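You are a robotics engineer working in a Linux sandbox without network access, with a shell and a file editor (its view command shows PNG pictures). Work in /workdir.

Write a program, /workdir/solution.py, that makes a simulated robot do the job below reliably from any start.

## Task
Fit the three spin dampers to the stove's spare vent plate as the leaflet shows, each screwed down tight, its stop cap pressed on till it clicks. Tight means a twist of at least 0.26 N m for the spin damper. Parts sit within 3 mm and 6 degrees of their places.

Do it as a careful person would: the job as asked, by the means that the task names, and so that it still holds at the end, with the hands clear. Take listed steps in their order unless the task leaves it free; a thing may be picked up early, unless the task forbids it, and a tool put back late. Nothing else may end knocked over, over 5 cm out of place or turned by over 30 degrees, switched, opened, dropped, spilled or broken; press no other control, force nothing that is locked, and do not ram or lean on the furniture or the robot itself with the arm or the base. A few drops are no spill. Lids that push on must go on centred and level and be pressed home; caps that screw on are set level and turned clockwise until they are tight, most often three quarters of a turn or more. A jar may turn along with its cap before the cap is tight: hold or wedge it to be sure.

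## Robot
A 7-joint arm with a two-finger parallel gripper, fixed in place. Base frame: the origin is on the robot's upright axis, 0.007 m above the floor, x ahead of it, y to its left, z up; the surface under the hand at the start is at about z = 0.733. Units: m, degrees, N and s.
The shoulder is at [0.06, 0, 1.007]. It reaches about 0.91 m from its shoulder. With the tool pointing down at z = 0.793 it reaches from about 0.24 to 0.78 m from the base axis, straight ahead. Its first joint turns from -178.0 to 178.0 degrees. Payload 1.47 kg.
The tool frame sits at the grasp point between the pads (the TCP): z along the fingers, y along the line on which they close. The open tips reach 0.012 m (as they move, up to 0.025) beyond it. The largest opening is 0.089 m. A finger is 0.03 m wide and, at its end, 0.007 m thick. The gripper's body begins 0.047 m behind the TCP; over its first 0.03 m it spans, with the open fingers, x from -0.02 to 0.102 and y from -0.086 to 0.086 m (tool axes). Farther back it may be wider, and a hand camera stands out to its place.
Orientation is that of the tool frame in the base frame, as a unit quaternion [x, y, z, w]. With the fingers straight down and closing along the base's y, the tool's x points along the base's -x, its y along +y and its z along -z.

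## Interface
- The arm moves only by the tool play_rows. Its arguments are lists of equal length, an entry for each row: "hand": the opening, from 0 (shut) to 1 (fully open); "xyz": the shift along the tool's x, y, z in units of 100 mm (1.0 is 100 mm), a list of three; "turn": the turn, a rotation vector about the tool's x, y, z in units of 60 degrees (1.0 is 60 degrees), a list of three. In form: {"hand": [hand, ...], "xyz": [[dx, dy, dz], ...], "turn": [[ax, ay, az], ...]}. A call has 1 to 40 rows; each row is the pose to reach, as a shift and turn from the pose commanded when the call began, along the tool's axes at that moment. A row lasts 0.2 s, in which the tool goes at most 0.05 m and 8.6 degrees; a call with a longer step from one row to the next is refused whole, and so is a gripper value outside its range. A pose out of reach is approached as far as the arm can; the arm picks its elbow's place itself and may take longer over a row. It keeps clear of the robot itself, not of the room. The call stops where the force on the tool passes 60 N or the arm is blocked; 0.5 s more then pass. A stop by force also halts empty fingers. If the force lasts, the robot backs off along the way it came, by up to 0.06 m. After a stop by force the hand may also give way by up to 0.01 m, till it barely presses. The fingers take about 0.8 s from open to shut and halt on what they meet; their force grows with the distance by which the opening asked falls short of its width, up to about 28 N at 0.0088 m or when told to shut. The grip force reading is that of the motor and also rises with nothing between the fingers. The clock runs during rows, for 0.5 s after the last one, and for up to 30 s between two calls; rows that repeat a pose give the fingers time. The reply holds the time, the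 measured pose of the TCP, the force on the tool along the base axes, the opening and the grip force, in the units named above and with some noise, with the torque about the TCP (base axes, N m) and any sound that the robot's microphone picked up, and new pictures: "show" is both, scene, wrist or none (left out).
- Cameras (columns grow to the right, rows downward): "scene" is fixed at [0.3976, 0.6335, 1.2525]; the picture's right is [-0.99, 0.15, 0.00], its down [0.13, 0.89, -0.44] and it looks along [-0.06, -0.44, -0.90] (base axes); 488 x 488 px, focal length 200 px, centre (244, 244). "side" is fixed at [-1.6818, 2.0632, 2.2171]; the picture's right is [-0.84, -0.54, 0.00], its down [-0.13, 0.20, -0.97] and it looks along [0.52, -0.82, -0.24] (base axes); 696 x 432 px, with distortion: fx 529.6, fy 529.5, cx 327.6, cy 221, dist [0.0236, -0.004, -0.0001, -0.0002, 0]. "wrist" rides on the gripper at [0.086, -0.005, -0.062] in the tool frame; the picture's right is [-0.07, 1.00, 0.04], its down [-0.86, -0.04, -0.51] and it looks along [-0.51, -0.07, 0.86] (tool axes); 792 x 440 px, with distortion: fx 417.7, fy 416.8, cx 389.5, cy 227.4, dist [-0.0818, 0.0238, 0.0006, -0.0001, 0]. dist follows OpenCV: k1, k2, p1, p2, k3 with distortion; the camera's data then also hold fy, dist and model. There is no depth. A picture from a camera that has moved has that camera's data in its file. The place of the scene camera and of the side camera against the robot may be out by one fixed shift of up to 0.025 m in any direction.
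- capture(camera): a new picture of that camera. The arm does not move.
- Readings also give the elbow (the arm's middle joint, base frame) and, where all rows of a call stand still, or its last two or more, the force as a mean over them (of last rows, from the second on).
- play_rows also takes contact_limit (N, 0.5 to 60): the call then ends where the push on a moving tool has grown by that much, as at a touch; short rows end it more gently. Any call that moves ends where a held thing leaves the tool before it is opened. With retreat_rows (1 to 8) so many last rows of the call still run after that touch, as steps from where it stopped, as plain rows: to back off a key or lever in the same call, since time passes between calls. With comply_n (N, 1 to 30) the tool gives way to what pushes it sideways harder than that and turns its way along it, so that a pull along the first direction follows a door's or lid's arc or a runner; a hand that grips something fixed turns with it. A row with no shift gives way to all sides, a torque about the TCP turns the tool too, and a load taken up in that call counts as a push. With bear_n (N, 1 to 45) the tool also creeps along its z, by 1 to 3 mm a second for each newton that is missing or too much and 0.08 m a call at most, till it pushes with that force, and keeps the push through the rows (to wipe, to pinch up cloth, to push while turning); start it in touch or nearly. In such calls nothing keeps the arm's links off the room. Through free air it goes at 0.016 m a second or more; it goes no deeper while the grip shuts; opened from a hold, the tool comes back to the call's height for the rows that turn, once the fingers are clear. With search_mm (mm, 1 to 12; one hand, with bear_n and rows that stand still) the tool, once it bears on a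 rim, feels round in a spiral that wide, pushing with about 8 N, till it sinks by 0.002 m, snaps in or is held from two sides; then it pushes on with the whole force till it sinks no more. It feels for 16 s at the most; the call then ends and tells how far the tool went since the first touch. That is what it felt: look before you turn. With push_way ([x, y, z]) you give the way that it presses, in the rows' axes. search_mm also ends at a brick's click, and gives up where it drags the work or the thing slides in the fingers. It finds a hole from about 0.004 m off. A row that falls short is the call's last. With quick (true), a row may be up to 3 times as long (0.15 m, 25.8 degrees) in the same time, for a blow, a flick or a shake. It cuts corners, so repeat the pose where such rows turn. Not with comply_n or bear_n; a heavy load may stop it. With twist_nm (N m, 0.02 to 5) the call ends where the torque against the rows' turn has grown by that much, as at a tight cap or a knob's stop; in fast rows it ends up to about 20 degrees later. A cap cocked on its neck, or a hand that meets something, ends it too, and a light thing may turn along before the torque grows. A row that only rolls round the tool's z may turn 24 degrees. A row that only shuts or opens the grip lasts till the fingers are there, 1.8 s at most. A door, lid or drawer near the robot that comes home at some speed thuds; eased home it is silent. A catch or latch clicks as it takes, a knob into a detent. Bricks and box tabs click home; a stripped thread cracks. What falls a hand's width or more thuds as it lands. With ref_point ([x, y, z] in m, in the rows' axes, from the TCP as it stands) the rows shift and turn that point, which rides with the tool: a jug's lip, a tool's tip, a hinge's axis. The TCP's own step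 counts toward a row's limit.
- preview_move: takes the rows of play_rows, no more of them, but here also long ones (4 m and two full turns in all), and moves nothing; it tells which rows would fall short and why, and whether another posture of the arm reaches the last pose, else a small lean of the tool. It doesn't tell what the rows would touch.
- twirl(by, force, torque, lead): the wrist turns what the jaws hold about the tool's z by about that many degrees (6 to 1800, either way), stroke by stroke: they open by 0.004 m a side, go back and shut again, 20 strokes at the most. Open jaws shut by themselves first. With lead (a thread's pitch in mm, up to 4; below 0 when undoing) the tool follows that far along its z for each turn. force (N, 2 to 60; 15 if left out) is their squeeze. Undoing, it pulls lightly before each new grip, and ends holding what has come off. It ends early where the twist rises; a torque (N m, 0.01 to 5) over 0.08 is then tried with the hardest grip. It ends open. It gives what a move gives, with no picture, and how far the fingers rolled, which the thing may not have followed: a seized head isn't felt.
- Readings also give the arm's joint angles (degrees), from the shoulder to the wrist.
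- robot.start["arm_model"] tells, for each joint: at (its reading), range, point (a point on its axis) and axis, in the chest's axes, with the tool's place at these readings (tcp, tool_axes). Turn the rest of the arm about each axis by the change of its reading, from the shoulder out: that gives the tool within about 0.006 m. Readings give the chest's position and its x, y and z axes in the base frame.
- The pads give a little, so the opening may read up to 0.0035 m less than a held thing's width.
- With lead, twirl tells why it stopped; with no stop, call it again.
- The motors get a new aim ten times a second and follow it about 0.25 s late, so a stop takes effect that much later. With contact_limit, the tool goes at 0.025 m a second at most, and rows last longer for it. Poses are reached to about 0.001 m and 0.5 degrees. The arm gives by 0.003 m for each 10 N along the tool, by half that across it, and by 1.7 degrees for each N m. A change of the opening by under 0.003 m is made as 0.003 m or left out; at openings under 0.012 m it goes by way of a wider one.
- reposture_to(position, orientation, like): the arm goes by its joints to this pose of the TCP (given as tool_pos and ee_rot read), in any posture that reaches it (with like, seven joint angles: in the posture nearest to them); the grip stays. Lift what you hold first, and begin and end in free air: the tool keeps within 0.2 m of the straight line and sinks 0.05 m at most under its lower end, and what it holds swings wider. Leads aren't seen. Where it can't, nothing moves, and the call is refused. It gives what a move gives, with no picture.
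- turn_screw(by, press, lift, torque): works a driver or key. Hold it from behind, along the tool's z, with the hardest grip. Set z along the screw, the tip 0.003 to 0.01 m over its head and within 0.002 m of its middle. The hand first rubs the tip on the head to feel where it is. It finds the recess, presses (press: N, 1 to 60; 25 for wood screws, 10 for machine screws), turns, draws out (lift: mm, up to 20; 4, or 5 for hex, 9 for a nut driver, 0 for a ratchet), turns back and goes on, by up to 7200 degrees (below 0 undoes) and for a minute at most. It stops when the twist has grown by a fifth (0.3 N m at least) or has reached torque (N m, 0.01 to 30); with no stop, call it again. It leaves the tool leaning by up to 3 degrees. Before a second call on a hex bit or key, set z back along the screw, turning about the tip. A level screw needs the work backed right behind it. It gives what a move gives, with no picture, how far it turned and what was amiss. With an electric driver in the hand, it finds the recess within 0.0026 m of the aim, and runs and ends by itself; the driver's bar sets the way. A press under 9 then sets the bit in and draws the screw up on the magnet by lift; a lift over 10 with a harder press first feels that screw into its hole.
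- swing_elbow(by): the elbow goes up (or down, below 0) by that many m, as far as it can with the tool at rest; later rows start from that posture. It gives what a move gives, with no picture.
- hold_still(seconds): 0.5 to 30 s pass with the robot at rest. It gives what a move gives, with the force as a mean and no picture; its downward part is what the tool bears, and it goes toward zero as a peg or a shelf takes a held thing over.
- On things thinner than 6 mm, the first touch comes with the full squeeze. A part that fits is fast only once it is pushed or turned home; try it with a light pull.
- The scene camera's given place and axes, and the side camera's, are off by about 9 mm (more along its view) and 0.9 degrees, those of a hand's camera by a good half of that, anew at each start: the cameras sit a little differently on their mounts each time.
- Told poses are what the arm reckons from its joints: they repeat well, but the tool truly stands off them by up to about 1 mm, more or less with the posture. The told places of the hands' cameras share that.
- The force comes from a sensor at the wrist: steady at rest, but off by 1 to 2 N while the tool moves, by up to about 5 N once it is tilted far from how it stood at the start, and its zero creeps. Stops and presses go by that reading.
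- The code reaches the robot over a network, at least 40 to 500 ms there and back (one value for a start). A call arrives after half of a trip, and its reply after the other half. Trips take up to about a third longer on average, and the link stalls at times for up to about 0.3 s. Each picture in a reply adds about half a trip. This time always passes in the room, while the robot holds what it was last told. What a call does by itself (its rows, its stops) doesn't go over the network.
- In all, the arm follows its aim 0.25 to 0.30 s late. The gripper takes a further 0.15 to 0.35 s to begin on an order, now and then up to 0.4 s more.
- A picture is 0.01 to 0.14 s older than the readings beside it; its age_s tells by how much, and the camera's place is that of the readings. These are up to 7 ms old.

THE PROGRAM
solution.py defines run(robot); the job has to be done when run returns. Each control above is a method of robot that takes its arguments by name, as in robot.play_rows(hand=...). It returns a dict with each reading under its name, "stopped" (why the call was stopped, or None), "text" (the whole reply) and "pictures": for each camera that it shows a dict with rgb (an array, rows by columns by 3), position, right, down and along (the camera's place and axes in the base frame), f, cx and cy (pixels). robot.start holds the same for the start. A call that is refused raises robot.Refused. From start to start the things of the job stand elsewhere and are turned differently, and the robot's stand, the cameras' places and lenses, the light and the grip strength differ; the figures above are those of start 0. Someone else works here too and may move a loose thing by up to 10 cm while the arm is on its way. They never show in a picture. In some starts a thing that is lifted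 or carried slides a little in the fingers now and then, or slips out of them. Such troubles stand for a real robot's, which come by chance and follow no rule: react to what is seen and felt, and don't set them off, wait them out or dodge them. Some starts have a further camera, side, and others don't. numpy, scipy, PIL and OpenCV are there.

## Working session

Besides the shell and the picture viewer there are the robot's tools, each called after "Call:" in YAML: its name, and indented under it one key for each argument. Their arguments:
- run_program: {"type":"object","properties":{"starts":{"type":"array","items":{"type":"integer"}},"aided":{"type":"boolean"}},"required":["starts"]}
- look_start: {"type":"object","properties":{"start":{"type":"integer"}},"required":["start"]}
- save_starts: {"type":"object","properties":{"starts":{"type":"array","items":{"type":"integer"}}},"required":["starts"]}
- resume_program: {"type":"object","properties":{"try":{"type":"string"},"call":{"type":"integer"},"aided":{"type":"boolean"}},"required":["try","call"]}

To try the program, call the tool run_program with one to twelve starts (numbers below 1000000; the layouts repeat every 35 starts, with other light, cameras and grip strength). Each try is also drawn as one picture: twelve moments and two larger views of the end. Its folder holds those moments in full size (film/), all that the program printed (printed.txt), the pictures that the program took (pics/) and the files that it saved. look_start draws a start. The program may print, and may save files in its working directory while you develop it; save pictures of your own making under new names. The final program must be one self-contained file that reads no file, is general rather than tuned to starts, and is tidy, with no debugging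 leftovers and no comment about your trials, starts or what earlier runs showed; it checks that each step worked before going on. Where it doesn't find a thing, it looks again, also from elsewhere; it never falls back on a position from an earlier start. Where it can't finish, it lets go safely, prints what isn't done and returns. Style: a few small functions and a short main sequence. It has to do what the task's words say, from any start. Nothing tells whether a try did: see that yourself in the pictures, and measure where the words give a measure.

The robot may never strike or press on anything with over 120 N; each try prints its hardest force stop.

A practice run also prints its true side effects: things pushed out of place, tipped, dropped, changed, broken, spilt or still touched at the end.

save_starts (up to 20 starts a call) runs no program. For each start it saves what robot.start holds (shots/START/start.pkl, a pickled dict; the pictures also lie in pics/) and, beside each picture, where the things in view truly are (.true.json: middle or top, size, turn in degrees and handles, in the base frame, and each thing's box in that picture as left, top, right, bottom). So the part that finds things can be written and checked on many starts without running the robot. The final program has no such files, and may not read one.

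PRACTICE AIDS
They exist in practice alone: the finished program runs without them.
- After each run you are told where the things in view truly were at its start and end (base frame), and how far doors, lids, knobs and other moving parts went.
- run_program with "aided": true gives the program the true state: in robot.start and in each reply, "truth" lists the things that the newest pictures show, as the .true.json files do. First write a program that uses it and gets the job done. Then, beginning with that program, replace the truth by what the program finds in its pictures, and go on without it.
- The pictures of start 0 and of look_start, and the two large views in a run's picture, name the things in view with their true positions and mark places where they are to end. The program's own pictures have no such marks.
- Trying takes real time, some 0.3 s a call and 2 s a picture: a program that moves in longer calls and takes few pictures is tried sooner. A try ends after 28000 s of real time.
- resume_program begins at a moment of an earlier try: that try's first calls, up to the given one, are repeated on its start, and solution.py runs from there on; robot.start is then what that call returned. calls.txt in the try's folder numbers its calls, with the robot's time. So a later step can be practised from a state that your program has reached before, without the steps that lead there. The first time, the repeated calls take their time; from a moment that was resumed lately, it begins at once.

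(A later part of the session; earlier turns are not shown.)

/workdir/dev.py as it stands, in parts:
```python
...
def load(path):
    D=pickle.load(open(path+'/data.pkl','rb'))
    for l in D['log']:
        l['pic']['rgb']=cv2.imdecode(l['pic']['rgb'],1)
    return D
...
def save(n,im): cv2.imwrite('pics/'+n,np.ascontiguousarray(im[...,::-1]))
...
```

```bash
cd /workdir && ls && cat base.py && cat collect.py
```

```text
base.py
cal.py
collect.py
dev.py
ls_truth.py
mont.py
pics
runs
sheet.py
shots
shp.py
solution.py
start0
summ.py
import numpy as np, cv2, pickle
from scipy.spatial.transform import Rotation as Rot
np.set_printoptions(suppress=True,precision=2,linewidth=200)
SH=np.array([0.06,0,1.007]); Z=np.array([0,0,1.])
LOG=open('log.txt','w')
def log(*a): print(*a,file=LOG,flush=True)
def rot(axis, deg):
    return Rot.from_euler(axis, deg, degrees=True).as_matrix()
def bearing(p): return np.degrees(np.arctan2(p[1]-SH[1],p[0]-SH[0]))
def attitude(p, roll=0.0, lean=0.0):
    return rot('z',bearing(p))@rot('y',-lean)@rot('x',180)@rot('z',roll)
def tip(w): return np.sqrt(.055**2-(w/2-.0085)**2)-.03
def posture(p,R):
    w=p-0.247*R[:,2]-SH; j1=np.degrees(np.arctan2(w[1],w[0])); Q=rot('z',-j1)@R
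    lean=np.arctan2(Q[0,2],-Q[2,2])
    r=np.hypot(*w[:2])-0.076*np.cos(lean); h=w[2]-0.076*np.sin(lean); d=min(np.hypot(r,h),0.648)
    el=np.degrees(np.arccos((.2977**2+.3512**2-d*d)/(2*.2977*.3512))); sh=np.degrees(np.arccos((.2977**2+d*d-.3512**2)/(2*.2977*d)))
    j2=90-np.degrees(np.arctan2(h,r))-sh-10.16; j4=202.9-el
    return [j1,j2,0,j4,0,180-j2-j4-np.degrees(lean),np.degrees(np.arctan2(-Q[1,0],-Q[1,1]))]
class Arm:
    def __init__(s, robot):
        s.r = robot; s.hand = 1.0; s.log=[]; s.truth={}
        s.take(robot.start); s.p,s.R=s.mp,s.mR
    def take(s, rep, tag=None):
        s.last = rep
        s.mp = np.array(rep['tool_pos'], float); s.mR = Rot.from_quat(rep['ee_rot']).as_matrix()
        if 'out of reach' in rep['text']: log([l for l in rep['text'].split('\n') if 'reach' in l or 'joint a' in l])
        if 'wrist' in rep['pictures'] and tag:
            pic=dict(rep['pictures']['wrist']); pic['rgb']=cv2.imencode('.png',pic['rgb'])[1]
            s.log.append(dict(tag=tag,pic=pic,aim=(s.p,s.R),**{k:v for k,v in rep.items() if k!='pictures'}))
        for t in rep.get('truth',[]):
            if not any(k[0]==t['name'] and np.linalg.norm(np.subtract(k[1],t['centre']))<0.01 for k in s.truth): s.truth[(t['name'],tuple(t['centre']))]=t
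        return rep
    def say(s,tag,near=None):
        r=s.last
        extra=[l for l in r['text'].split('\n') if not l.startswith(('time','tool_pos','ee_rot','wrist_f','ft_t','width','gripper_f','joint','elbow','chest','truth','mean f','picture'))]
        log(tag,'t',r['time_s'],'z %.4f'%s.mp[2],'e',(s.mp-s.p)*1e3,Rot.from_matrix(s.R.T@s.mR).as_rotvec(degrees=True),'F',r['wrist_force'],'T',r['ft_torque'],'w',r['width'],r['gripper_force'],'j7',r['joint angles'][6],[e[:220] for e in extra])
        if near: log('     ',[(t['centre'],t['yaw'],t['tilt']) for t in r.get('truth',[]) if t['name']==near and np.hypot(*(t['centre']-s.mp)[:2])<.04])
    def jump(s,p,R):
        s.p,s.R=np.array(p),R
        return s.take(s.r.reposture_to(position=list(p),orientation=list(Rot.from_matrix(R).as_quat()),like=posture(p,R)))
    def go(s, p=None, R=None, step=0.03, ang=8.0, width=None, hold=0, tag=None, **kw):
        if width is not None: s.hand = min(1,width/.089)
        p=s.p if p is None else np.array(p); R=s.R if R is None else R
        d = s.R.T @ (p - s.p); w = Rot.from_matrix(s.R.T @ R).as_rotvec(degrees=True)
        n = int(max(1, np.ceil(np.linalg.norm(d) / step), np.ceil(np.linalg.norm(w) / ang)))
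        t = [(i + 1) / n for i in range(n)] + [1.0] * (hold+(2 if tag else 0))
        if tag: kw['show']='wrist'
        rep=s.r.play_rows(hand=[s.hand] * len(t), xyz=[list(d * k * 10) for k in t], turn=[list(w*k/60) for k in t], **kw)
        mp,mR=np.array(rep['tool_pos']),Rot.from_quat(rep['ee_rot']).as_matrix()
        if 'measured one' in rep['text']: s.p,s.R=mp,mR
        elif rep['stopped']:
            way=np.r_[d,w*.002]; got=np.r_[s.R.T@(mp-s.p),Rot.from_matrix(s.R.T@mR).as_rotvec(degrees=True)*.002]; k=way@got/(way@way)
            s.p,s.R=s.p+s.R@d*k,s.R@Rot.from_rotvec(w*k,degrees=True).as_matrix()
        else: s.p,s.R=p,R
        return s.take(rep,tag)
    def things(s,n): return [t for t in s.truth.values() if t['name']==n]
    def dump(s): pickle.dump(dict(log=s.log,truth=list(s.truth.values())),open('data.pkl','wb'))
import numpy as np, cv2, pickle
from scipy.spatial.transform import Rotation as Rot
np.set_printoptions(suppress=True,precision=2,linewidth=200)
SH=np.array([0.06,0,1.007]); Z=np.array([0,0,1.])
LOG=open('log.txt','w')
def log(*a): print(*a,file=LOG,flush=True)
def rot(axis, deg):
    return Rot.from_euler(axis, deg, degrees=True).as_matrix()
def bearing(p): return np.degrees(np.arctan2(p[1]-SH[1],p[0]-SH[0]))
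def attitude(p, roll=0.0, lean=0.0):
    return rot('z',bearing(p))@rot('y',-lean)@rot('x',180)@rot('z',roll)
def tip(w): return np.sqrt(.055**2-(w/2-.0085)**2)-.03
def posture(p,R):
    w=p-0.247*R[:,2]-SH; j1=np.degrees(np.arctan2(w[1],w[0])); Q=rot('z',-j1)@R
    lean=np.arctan2(Q[0,2],-Q[2,2])
    r=np.hypot(*w[:2])-0.076*np.cos(lean); h=w[2]-0.076*np.sin(lean); d=min(np.hypot(r,h),0.648)
    el=np.degrees(np.arccos((.2977**2+.3512**2-d*d)/(2*.2977*.3512))); sh=np.degrees(np.arccos((.2977**2+d*d-.3512**2)/(2*.2977*d)))
    j2=90-np.degrees(np.arctan2(h,r))-sh-10.16; j4=202.9-el
    return [j1,j2,0,j4,0,180-j2-j4-np.degrees(lean),np.degrees(np.arctan2(-Q[1,0],-Q[1,1]))]
class Arm:
    def __init__(s, robot):
        s.r = robot; s.hand = 1.0; s.log=[]; s.truth={}
        s.take(robot.start); s.p,s.R=s.mp,s.mR
    def take(s, rep, tag=None):
        s.last = rep
        s.mp = np.array(rep['tool_pos'], float); s.mR = Rot.from_quat(rep['ee_rot']).as_matrix()
        if 'out of reach' in rep['text']: log([l for l in rep['text'].split('\n') if 'reach' in l or 'joint a' in l])
        if 'wrist' in rep['pictures'] and tag:
            pic=dict(rep['pictures']['wrist']); pic['rgb']=cv2.imencode('.png',pic['rgb'])[1]
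            s.log.append(dict(tag=tag,pic=pic,aim=(s.p,s.R),**{k:v for k,v in rep.items() if k!='pictures'}))
        for t in rep.get('truth',[]):
            if not any(k[0]==t['name'] and np.linalg.norm(np.subtract(k[1],t['centre']))<0.01 for k in s.truth): s.truth[(t['name'],tuple(t['centre']))]=t
        return rep
    def say(s,tag,near=None):
        r=s.last
        extra=[l for l in r['text'].split('\n') if not l.startswith(('time','tool_pos','ee_rot','wrist_f','ft_t','width','gripper_f','joint','elbow','chest','truth','mean f','picture'))]
        log(tag,'t',r['time_s'],'z %.4f'%s.mp[2],'e',(s.mp-s.p)*1e3,Rot.from_matrix(s.R.T@s.mR).as_rotvec(degrees=True),'F',r['wrist_force'],'T',r['ft_torque'],'w',r['width'],r['gripper_force'],'j7',r['joint angles'][6],[e[:220] for e in extra])
        if near: log('     ',[(t['centre'],t['yaw'],t['tilt']) for t in r.get('truth',[]) if t['name']==near and np.hypot(*(t['centre']-s.mp)[:2])<.04])
    def jump(s,p,R):
        s.p,s.R=np.array(p),R
        return s.take(s.r.reposture_to(position=list(p),orientation=list(Rot.from_matrix(R).as_quat()),like=posture(p,R)))
    def go(s, p=None, R=None, step=0.03, ang=8.0, width=None, hold=0, tag=None, **kw):
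        if width is not None: s.hand = min(1,width/.089)
        p=s.p if p is None else np.array(p); R=s.R if R is None else R
        d = s.R.T @ (p - s.p); w = Rot.from_matrix(s.R.T @ R).as_rotvec(degrees=True)
        n = int(max(1, np.ceil(np.linalg.norm(d) / step), np.ceil(np.linalg.norm(w) / ang)))
        t = [(i + 1) / n for i in range(n)] + [1.0] * (hold+(2 if tag else 0))
        if tag: kw['show']='wrist'
        rep=s.r.play_rows(hand=[s.hand] * len(t), xyz=[list(d * k * 10) for k in t], turn=[list(w*k/60) for k in t], **kw)
        mp,mR=np.array(rep['tool_pos']),Rot.from_quat(rep['ee_rot']).as_matrix()
        if 'measured one' in rep['text']: s.p,s.R=mp,mR
        elif rep['stopped']:
            way=np.r_[d,w*.002]; got=np.r_[s.R.T@(mp-s.p),Rot.from_matrix(s.R.T@mR).as_rotvec(degrees=True)*.002]; k=way@got/(way@way)
            s.p,s.R=s.p+s.R@d*k,s.R@Rot.from_rotvec(w*k,degrees=True).as_matrix()
        else: s.p,s.R=p,R
        return s.take(rep,tag)
    def things(s,n): return [t for t in s.truth.values() if t['name']==n]
    def dump(s): pickle.dump(dict(log=s.log,truth=list(s.truth.values())),open('data.pkl','wb'))
CAM=np.array([0.086,0,-0.062])
def run(robot):
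    a = Arm(robot)
    pl = a.things('vent plate')[0]
    c = np.array(pl['centre']); z=pl['foot_top_z'][0]; c[2]=z
    u=rot('z',pl['yaw']+90)[:,0]; v=rot('z',pl['yaw']+90)[:,1]
    def snap(p,R,tag):
        a.jump(p,R); a.take({**a.last,**robot.capture(camera='wrist')},tag)
    def look(q,off,tag,aim=22):
        off=np.array(off,float)
        while True:
            e=q+rot('z',bearing(q))@off
            R=attitude(e,0,aim+np.degrees(np.arctan2(-off[0],off[2]))); p=e-R@CAM
            if posture(p,R)[3]>45: break
            off[0]-=.02
        snap(p,R,tag)
    a.go(a.p*[1,1,0]+Z*max(1.08,a.p[2]))
    look(c-u*.08,[0,0,.45],'high',26)
    p=c-u*.05+Z*.28; snap(p,attitude(p,0,75),'leaflet')
    for k in (-.33,-.11,.11,.33): look(c-u*.07+v*k,[0,0,.40],'survey',28)
    p=c-u*0.03+Z*0.17
    for roll in (-120,0,120): snap(p,attitude(p,roll),'plate')
    p=c-u*0.08+Z*0.15
    snap(p,attitude(p,90,25),'plate'); snap(p,attitude(p,0,40),'plate')
    things=[t for n in ('spark screen','brass collar','stop cap','spin damper') for t in a.things(n)]
    things.sort(key=lambda t:-bearing(t['centre']))
    for t in things:
        q=np.array(t['centre']); q[2]=z
        h=.17 if t['size'][0]<.03 else .23
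        for off in ((0.04,0.09,h),(-0.10,0,h),(0.04,-0.09,h)):
            look(q,off,(t['name'],t['centre']))
        a.go(a.p*[1,1,0]+Z*max(z+.17,a.p[2]))
    a.dump()
```

```bash
cd /workdir && cat dev.py && cat cal.py && cat shp.py && cat sheet.py && cat ls_truth.py && ls runs
```

```text
import pickle,numpy as np,cv2
from scipy.spatial.transform import Rotation as Rot
np.set_printoptions(suppress=True,precision=2,linewidth=200)
def rot(axis, deg): return Rot.from_euler(axis, deg, degrees=True).as_matrix()
def load(path):
    D=pickle.load(open(path+'/data.pkl','rb'))
    for l in D['log']:
        l['pic']['rgb']=cv2.imdecode(l['pic']['rgb'],1)
    return D
class View:
    def __init__(s,l):
        c=l['pic']; s.c=c; s.rgb=c['rgb']; s.l=l
        s.told=(Rot.from_matrix(np.array([c['right'],c['down'],c['along']]).T).as_matrix(),np.array(c['position']))
        s.img=cv2.GaussianBlur(np.sqrt(s.rgb.astype(np.float32)+4),(0,0),0.7)
        s.set(np.zeros(6))
    def set(s,e):
        s.R=s.told[0]@Rot.from_rotvec(e[3:]).as_matrix(); s.p=s.told[1]+s.told[0]@e[:3]
    def proj(s,X):
        q=(X-s.p)@s.R; x=q[...,0]/q[...,2]; y=q[...,1]/q[...,2]; c=s.c
        k1,k2,p1,p2,k3=c['dist']; r=x*x+y*y; g=1+k1*r+k2*r*r
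        return np.stack([c['f']*(x*g+2*p1*x*y+p2*(r+2*x*x))+c['cx'],c['fy']*(y*g+p1*(r+2*y*y)+2*p2*x*y)+c['cy']],-1)
    def sample(s,uv,img=None,inter=cv2.INTER_LINEAR):
        return cv2.remap(s.img if img is None else img,uv.astype(np.float32),None,inter)
def save(n,im): cv2.imwrite('pics/'+n,np.ascontiguousarray(im[...,::-1]))
from scipy.optimize import least_squares
def circle(c,r,n=24):
    a=np.linspace(0,2*np.pi,n,endpoint=False); u=np.stack([np.cos(a),np.sin(a),0*a],1)
    return np.asarray(c)+r*u, np.stack([-np.sin(a),np.cos(a),0*a],1)
def line(a,b,n=8):
    a=np.asarray(a,float);b=np.asarray(b,float);t=(np.arange(n)[:,None]+.5)/n
    return a+(b-a)*t, np.tile((b-a)/np.linalg.norm(b-a),(n,1))
def cat(L): return np.vstack([l[0] for l in L]),np.vstack([l[1] for l in L])
def search(v,P,T,L,sign=0):
    uv=v.proj(P); t=v.proj(P+T*1e-4)-uv; t/=np.linalg.norm(t,axis=1)[:,None]; n=np.stack([-t[:,1],t[:,0]],1)
    k=np.arange(-L-.5,L+.51,.25)
    prof=v.sample(uv[:,None]+n[:,None]*k[:,None],inter=cv2.INTER_CUBIC)
    d=prof[:,4:]-prof[:,:-4]; g=np.linalg.norm(d,axis=2) if not sign else np.maximum(sign*d.sum(2),0)/1.7
    k=k[2:-2]; j=np.argmax(g*np.exp(-(k/L)**2*.5),1)
    w=g**2*(abs(k-k[j][:,None])<=1.0); off=(w*k).sum(1)/(w.sum(1)+1e-9)
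    ok=(uv[:,0]>L+3)&(uv[:,0]<789-L)&(uv[:,1]>L+3)&(uv[:,1]<437-L)&(g.max(1)>.25)
    return uv+n*off[:,None],n,ok
def fit(model,x,V,Ls=(12,8,5,3,2,2),sign=0,prior=lambda x:[]):
    x=np.array(x,float)
    for L in Ls:
        M=[search(v,*model(x,v),L,sign) for v in V]
        def res(x): return np.concatenate([((v.proj(model(x,v)[0])-m[0])*m[1]).sum(1)*m[2] for v,m in zip(V,M)]+[prior(x)])
        r=least_squares(res,x,loss='cauchy',f_scale=L/6,x_scale=1e-3,max_nfev=15); x=r.x
    return x,np.median(abs(r.fun[r.fun!=0]))
def vents(pitch,ro,rh):
    return cat([circle([k*pitch+ro*np.cos(a),ro*np.sin(a),0],rh,16) for k in(-1,0,1) for a in np.radians([90,210,330])])
def place(m,p,R): return m[0]@R.T+p, m[1]@R.T
from dev import *
def calib(path,verbose=True):
    D=load(path); V=[View(l) for l in D['log']]
    pl=[t for t in D['truth'] if t['name']=='vent plate'][0]; s=pl['size'][0]/.34
    def model(x,v):
        v.set(x[7:13]); return place(vents(*x[4:7]),x[:3],rot('z',np.degrees(x[3])))
    x0=[*pl['centre'][:2],pl['foot_top_z'][0]+.03*s,np.radians(pl['yaw']),.104*s,.021*s,.010*s]+[0]*6
    U=[v for v in V if v.l['tag'] in('high','survey','plate','stud')]
    x,e=fit(model,x0,U,(20,14,10,6,3,2,2),sign=1,prior=lambda x:np.r_[x[7:10]/.005,x[10:]/.01]*.3)
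    if verbose:
      print(path,'s',s,'err',e,'pos-true',(x[:3]-[*pl['centre'][:2],pl['foot_top_z'][0]])*1e3,np.degrees(x[3]),'shape',x[4:7]*1e3/s,'cam',x[7:10]*1e3,np.degrees(x[10:]))
      for v in U:
        y,e=fit(lambda y,v:model(np.r_[y,x[3:]],v),x[:3],[v],(3,2,2),sign=1); print('  ',v.l['tag'],(y-x[:3])*1e3,round(e,2))
    for v in V: v.set(x[7:])
    return D,V,x,s
if __name__=='__main__':
  for p in ('runs/004_start2','runs/004_start9'):
    D,V,x,s=calib(p); R=rot('z',np.degrees(x[3])); U=V[4:12]
    for name,y0 in (('ring out',[.041,.005]),('ring in',[.035,.005]),('stud top',[.0038,.056])):
        y,e=fit(lambda y,v:place(cat([circle([k*x[4],0,y[1]],y[0]) for k in(-1,0,1)]),x[:3],R),np.array(y0)*s,U,(4,3,2,1.5,1.5)); print(name,y*1e3/s,e)
from cal import *
for p in ('runs/004_start2','runs/004_start9'):
    D,V,x,s=calib(p,False); print(p,x[:5].round(5).tolist())
    for k in range(12,48,3):
        name,c=V[k].l['tag']; t=[t for t in D['truth'] if t['centre']==c][0]; U=V[k:k+3]
        if t['tilt']: continue
        top=np.array([c[0],c[1],t['foot_top_z'][1]])
        if name=='stop cap':
            y,e=fit(lambda y,v:cat([circle(y[:3],y[3]),circle(y[:3]-[0,0,y[4]],y[5])]),[*top,.004,.005,.008*s],U,(3,2,1.5))
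            print(name,y[:3].round(5).tolist(),(y[:3]-top)*1e3,y[3:]*1e3/s,round(e,2)); continue
        y,e=fit(lambda y,v:circle(y[:3],y[3]),[*top,.004],U,(5,3,2,1.5),sign=1)
        out=[name,y[:3].round(5).tolist(),(y[:3]-top)*1e3,'hole',y[3:]*1e3/s]
        z,e=fit(lambda z,v:circle(y[:3],z[0]),[.0087*s],U,(2,1.5,1.5)); out+=['hub',z*1e3/s]
        if name!='brass collar':
            z,e=fit(lambda z,v:circle(y[:3]-[0,0,z[1]],z[0],48),np.array([.034,.009] if 'screen' in name else [.042,.03])*s,U,(4,3,2,1.5)); out+=['rim',z*1e3/s,round(e,2)]
        if name=='spin damper':
            def wings(z,v):
                return cat([place(cat([line([.012,z[1],0],[.024,z[1],0]),line([.012,-z[1],0],[.024,-z[1],0]),line([z[2],-.001,-.001],[z[2],.001,-.001],3)]),y[:3],rot('z',np.degrees(z[0])+90*j)) for j in range(4)])
            z,e=fit(wings,[np.radians(t['yaw']),.0025,.027*s],U,(3,2,1.5)); out+=['wing',round(np.degrees(z[0])-t['yaw'],1),z[1:]*1e3/s]
        print(*out)
import sys
from dev import *
def sheet(path,sel=None,box=(200,100,600,440),n=4,k=1.0,out='a.png'):
    L=load(path)['log']; ims=[]
    for i,l in enumerate(L):
        if sel and not sel(i,l['tag']): continue
        im=(255*(l['pic']['rgb'][box[1]:box[3],box[0]:box[2]]/255)**.7).astype(np.uint8)
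        im=cv2.resize(im,None,fx=k,fy=k,interpolation=cv2.INTER_AREA if k<1 else cv2.INTER_CUBIC)
        cv2.putText(im,f'{i} {l["tag"]}',(3,14),0,.5,(255,255,0),1); ims.append(im)
    while len(ims)%n: ims.append(ims[0]*0)
    save(out,np.vstack([np.hstack(ims[i:i+n]) for i in range(0,len(ims),n)]))
import json,glob,sys,pickle
import numpy as np
def truth(s):
    out={}
    for f in glob.glob(f'shots/{s}/pics/*.true.json'):
        for t in json.load(open(f))['things']:
            out[(t['name'],tuple(t['centre']))]=t
    return sorted(out.values(),key=lambda t:t['name'])
if __name__=='__main__':
  for s in sys.argv[1:]:
    st=pickle.load(open(f'shots/{s}/start.pkl','rb'))
    print('==',s,st['tool_pos'],st['ee_rot'],st['pictures']['scene']['position'],st['pictures']['scene']['f'],st['pictures']['scene']['rgb'].shape,st['pictures']['wrist']['f'],st['pictures']['wrist']['rgb'].shape)
    for t in truth(s):
        print('  ',t['name'],t['centre'],t['size'],t['yaw'],t['tilt'],t['foot_top_z'],'r=%.2f'%np.hypot(*t['centre'][:2]))
003_start2
004_start2
004_start8
004_start9
005_start2
006_start2
007_start2
008_start2
009_start2
010_start2
011_start3
012_start11
012_start12
012_start15
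012_start16
012_start18
012_start22
012_start24
012_start3
012_start33
012_start34
012_start5
012_start8
```

```bash
cd /workdir && ls runs/012_start3 runs/012_start3/pics | head -30; cat mont.py; for s in 3 5 8 11 12 15 16 18 22 24 33 34; do ls runs/012_start$s/pics/*wrist.png | sed -n 3p; done
```

```text
runs/012_start3:
calls.txt
data.pkl
film
film.png
log.txt
pics
printed.txt
solution.py

runs/012_start3/pics:
000_scene.json
000_scene.png
000_side.json
000_side.png
000_wrist.json
000_wrist.png
004_wrist.json
004_wrist.png
006_wrist.json
006_wrist.png
009_wrist.json
009_wrist.png
011_wrist.json
011_wrist.png
014_wrist.json
014_wrist.png
016_wrist.json
016_wrist.png
019_wrist.json
import sys
from PIL import Image
def mont(files,out,n=2,scale=1.0):
    ims=[Image.open(f).convert('RGB') for f in files]
    w=int(max(i.width for i in ims)*scale);h=int(max(i.height for i in ims)*scale)
    im=Image.new('RGB',(w*n,h*((len(ims)+n-1)//n)))
    for k,i in enumerate(ims): im.paste(i.resize((int(i.width*scale),int(i.height*scale)),Image.LANCZOS),(w*(k%n),h*(k//n)))
    im.save(out)
if __name__=='__main__': mont(sys.argv[4:],sys.argv[1],int(sys.argv[2]),float(sys.argv[3]))
runs/012_start3/pics/006_wrist.png
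runs/012_start5/pics/006_wrist.png
runs/012_start8/pics/006_wrist.png
runs/012_start11/pics/006_wrist.png
runs/012_start12/pics/006_wrist.png
runs/012_start15/pics/006_wrist.png
runs/012_start16/pics/006_wrist.png
runs/012_start18/pics/006_wrist.png
runs/012_start22/pics/006_wrist.png
runs/012_start24/pics/006_wrist.png
runs/012_start33/pics/006_wrist.png
runs/012_start34/pics/006_wrist.png
```

```bash
cd /workdir && python mont.py pics/a.png 3 0.66 $(for s in 3 5 8 11 12 15 16 18 22 24 33 34; do echo runs/012_start$s/pics/006_wrist.png; done)
```

```text
(no output)
```

View /workdir/pics/a.png

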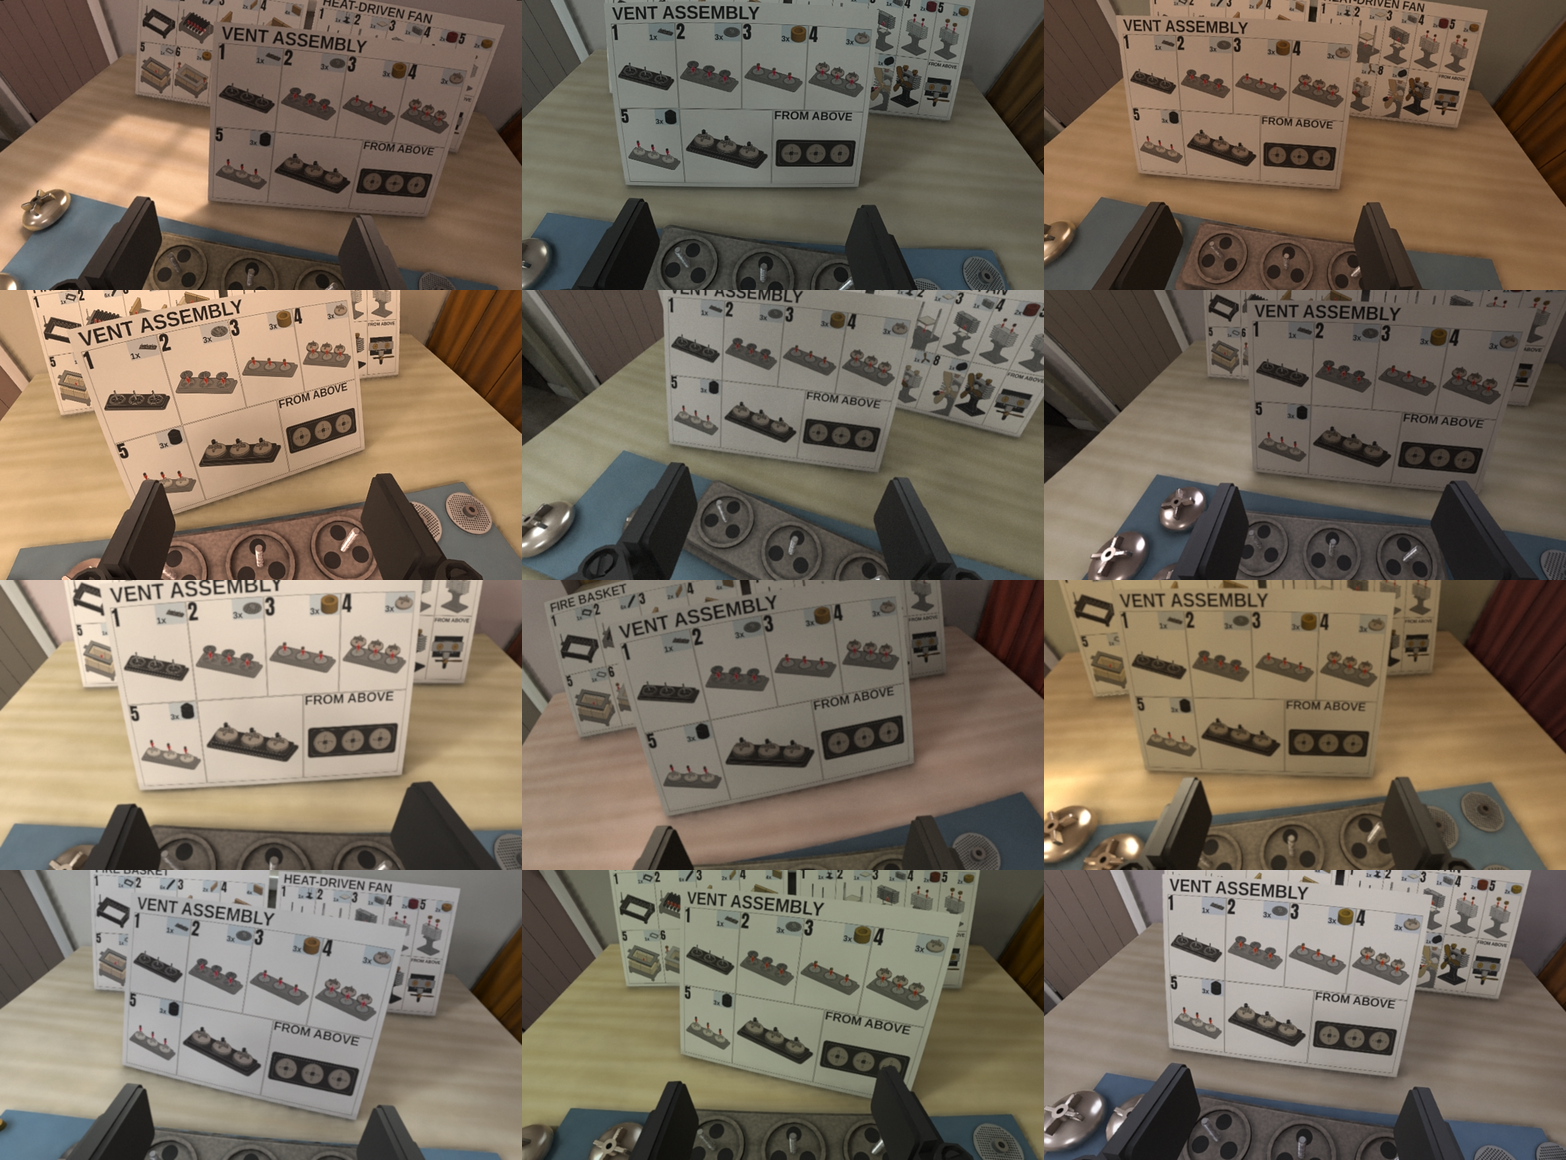

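```bash
cd /workdir; python - <<'E'
from dev import *
ims=[]
for p in ('012_start3','012_start5','012_start16','012_start24'):
    L=load('runs/'+p)['log']
    ims.append(np.hstack([L[0]['pic']['rgb'],L[3]['pic']['rgb']]))
save('a.png',np.vstack(ims))
E
python - <<'E'
import pickle
st=pickle.load(open('/workdir/shots/3/start.pkl','rb'))
print(st.keys()); print(st['arm_model']); print({k:v for k,v in st['pictures']['wrist'].items() if k!='rgb'})
E
```

```text
dict_keys(['stopped', 'text', 'time_s', 'tool_pos', 'ee_rot', 'wrist_force', 'ft_torque', 'width', 'gripper_force', 'joint angles', 'elbow', 'chest position', 'chest axes', 'pictures', 'arm_model'])
{'at': [52.48, -21.23, 0.13, 132.33, 0.05, 68.92, -127.36], 'range': [[-175.0, 175.0], [-116.0, 118.0], [-175.0, 175.0], [-3.0, 181.0], [-175.0, 175.0], [-95.0, 178.0], [-175.0, 175.0]], 'point': [[0.06, 0.0, 0.0], [0.06, 0.0, 0.0], [-0.0046, -0.0842, 0.2731], [0.0251, -0.0453, 0.2921], [0.2361, 0.2307, 0.2411], [0.2361, 0.2307, 0.2411], [0.2823, 0.291, 0.1441]], 'axis': [[0.0, 0.0, 1.0], [-0.7931, 0.6091, 0.0], [-0.2206, -0.2872, 0.9321], [-0.7944, 0.6074, -0.0008], [0.5669, 0.741, -0.3601], [-0.7942, 0.6076, 0.0], [-0.0002, -0.0004, -1.0]], 'slides': [False, False, False, False, False, False, False], 'tcp': [0.2823, 0.291, -0.0057], 'tool_axes': [[-1.0, 0.0009, 0.0002], [0.0009, 1.0, -0.0004], [-0.0002, -0.0004, -1.0]]}
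{'position': array([0.1942, 0.2925, 1.0651]), 'right': array([-0.0744,  0.9965, -0.0384]), 'down': array([0.8491, 0.0834, 0.5216]), 'along': array([ 0.523 ,  0.0061, -0.8524]), 'f': 369.0, 'cx': 391.9, 'cy': 229.5, 'fy': 369.1, 'dist': array([-0.0915,  0.0209, -0.0005,  0.0001,  0.    ]), 'model': 'radial', 'age_s': 0.021}
```

View /workdir/pics/a.png

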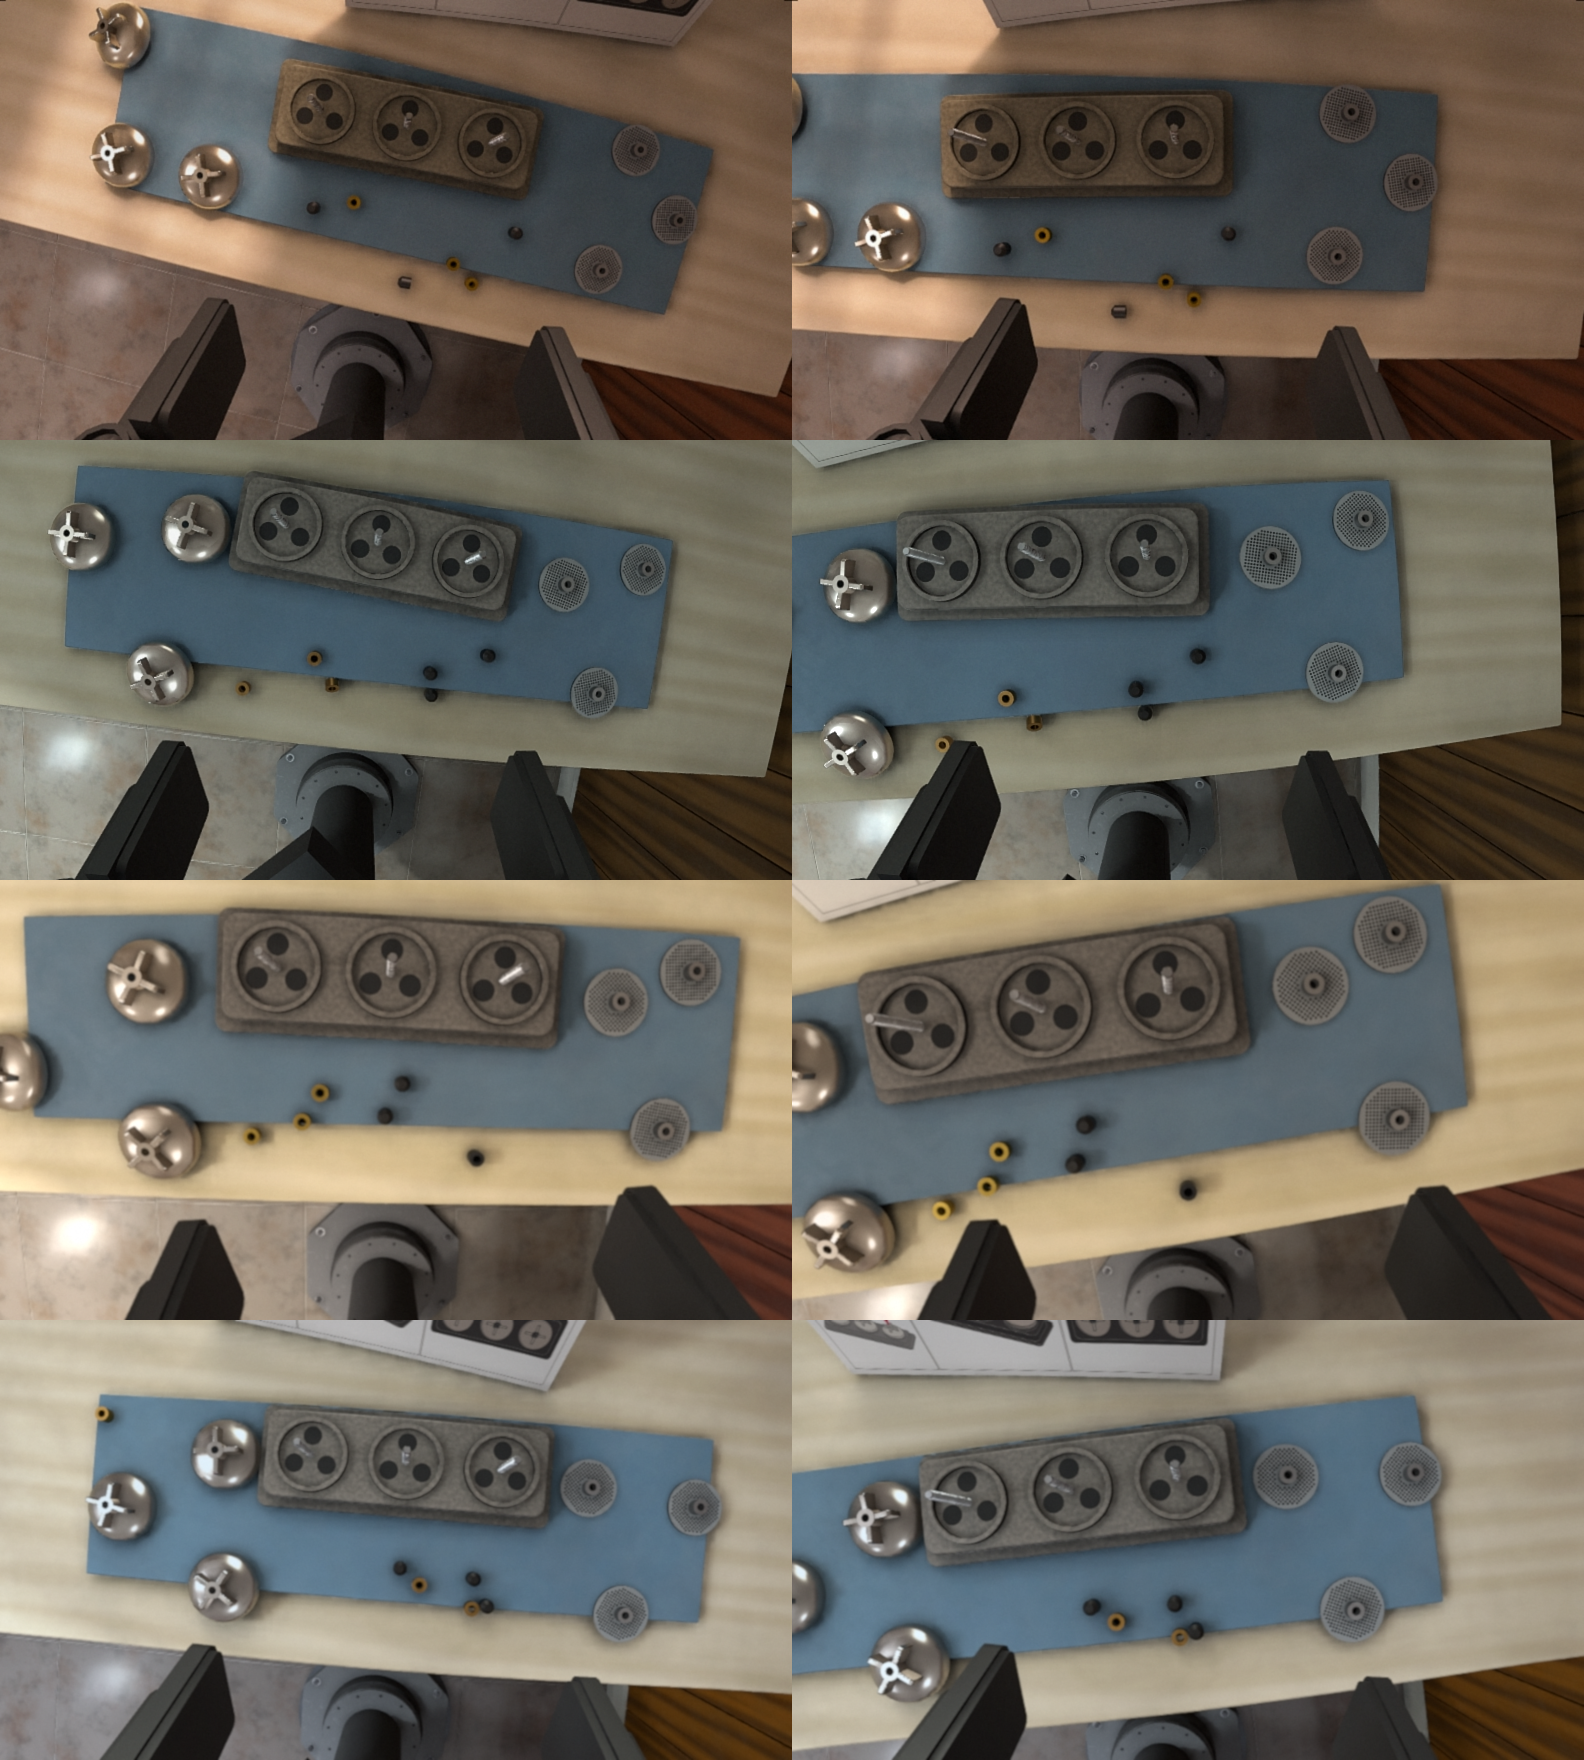

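```bash
cd /workdir && for s in 8 11 12 15; do tail -n 3 runs/012_start$s/calls.txt | cut -c1-400; tail -n 2 runs/012_start$s/printed.txt | cut -c1-500; done
```

```text
79 102.9 s play_rows
80 104.0 s reposture_to
81 104.2 s capture
Refused: it found no way there; nothing moved
30 39.5 s play_rows
31 41.2 s reposture_to
32 41.3 s capture
Refused: it found no way there; nothing moved
51 69.6 s play_rows
52 71.0 s reposture_to
53 71.1 s capture
Refused: it found no way there; nothing moved
44 61.4 s play_rows
45 63.5 s reposture_to
46 63.7 s capture
Refused: it found no way there; nothing moved
```

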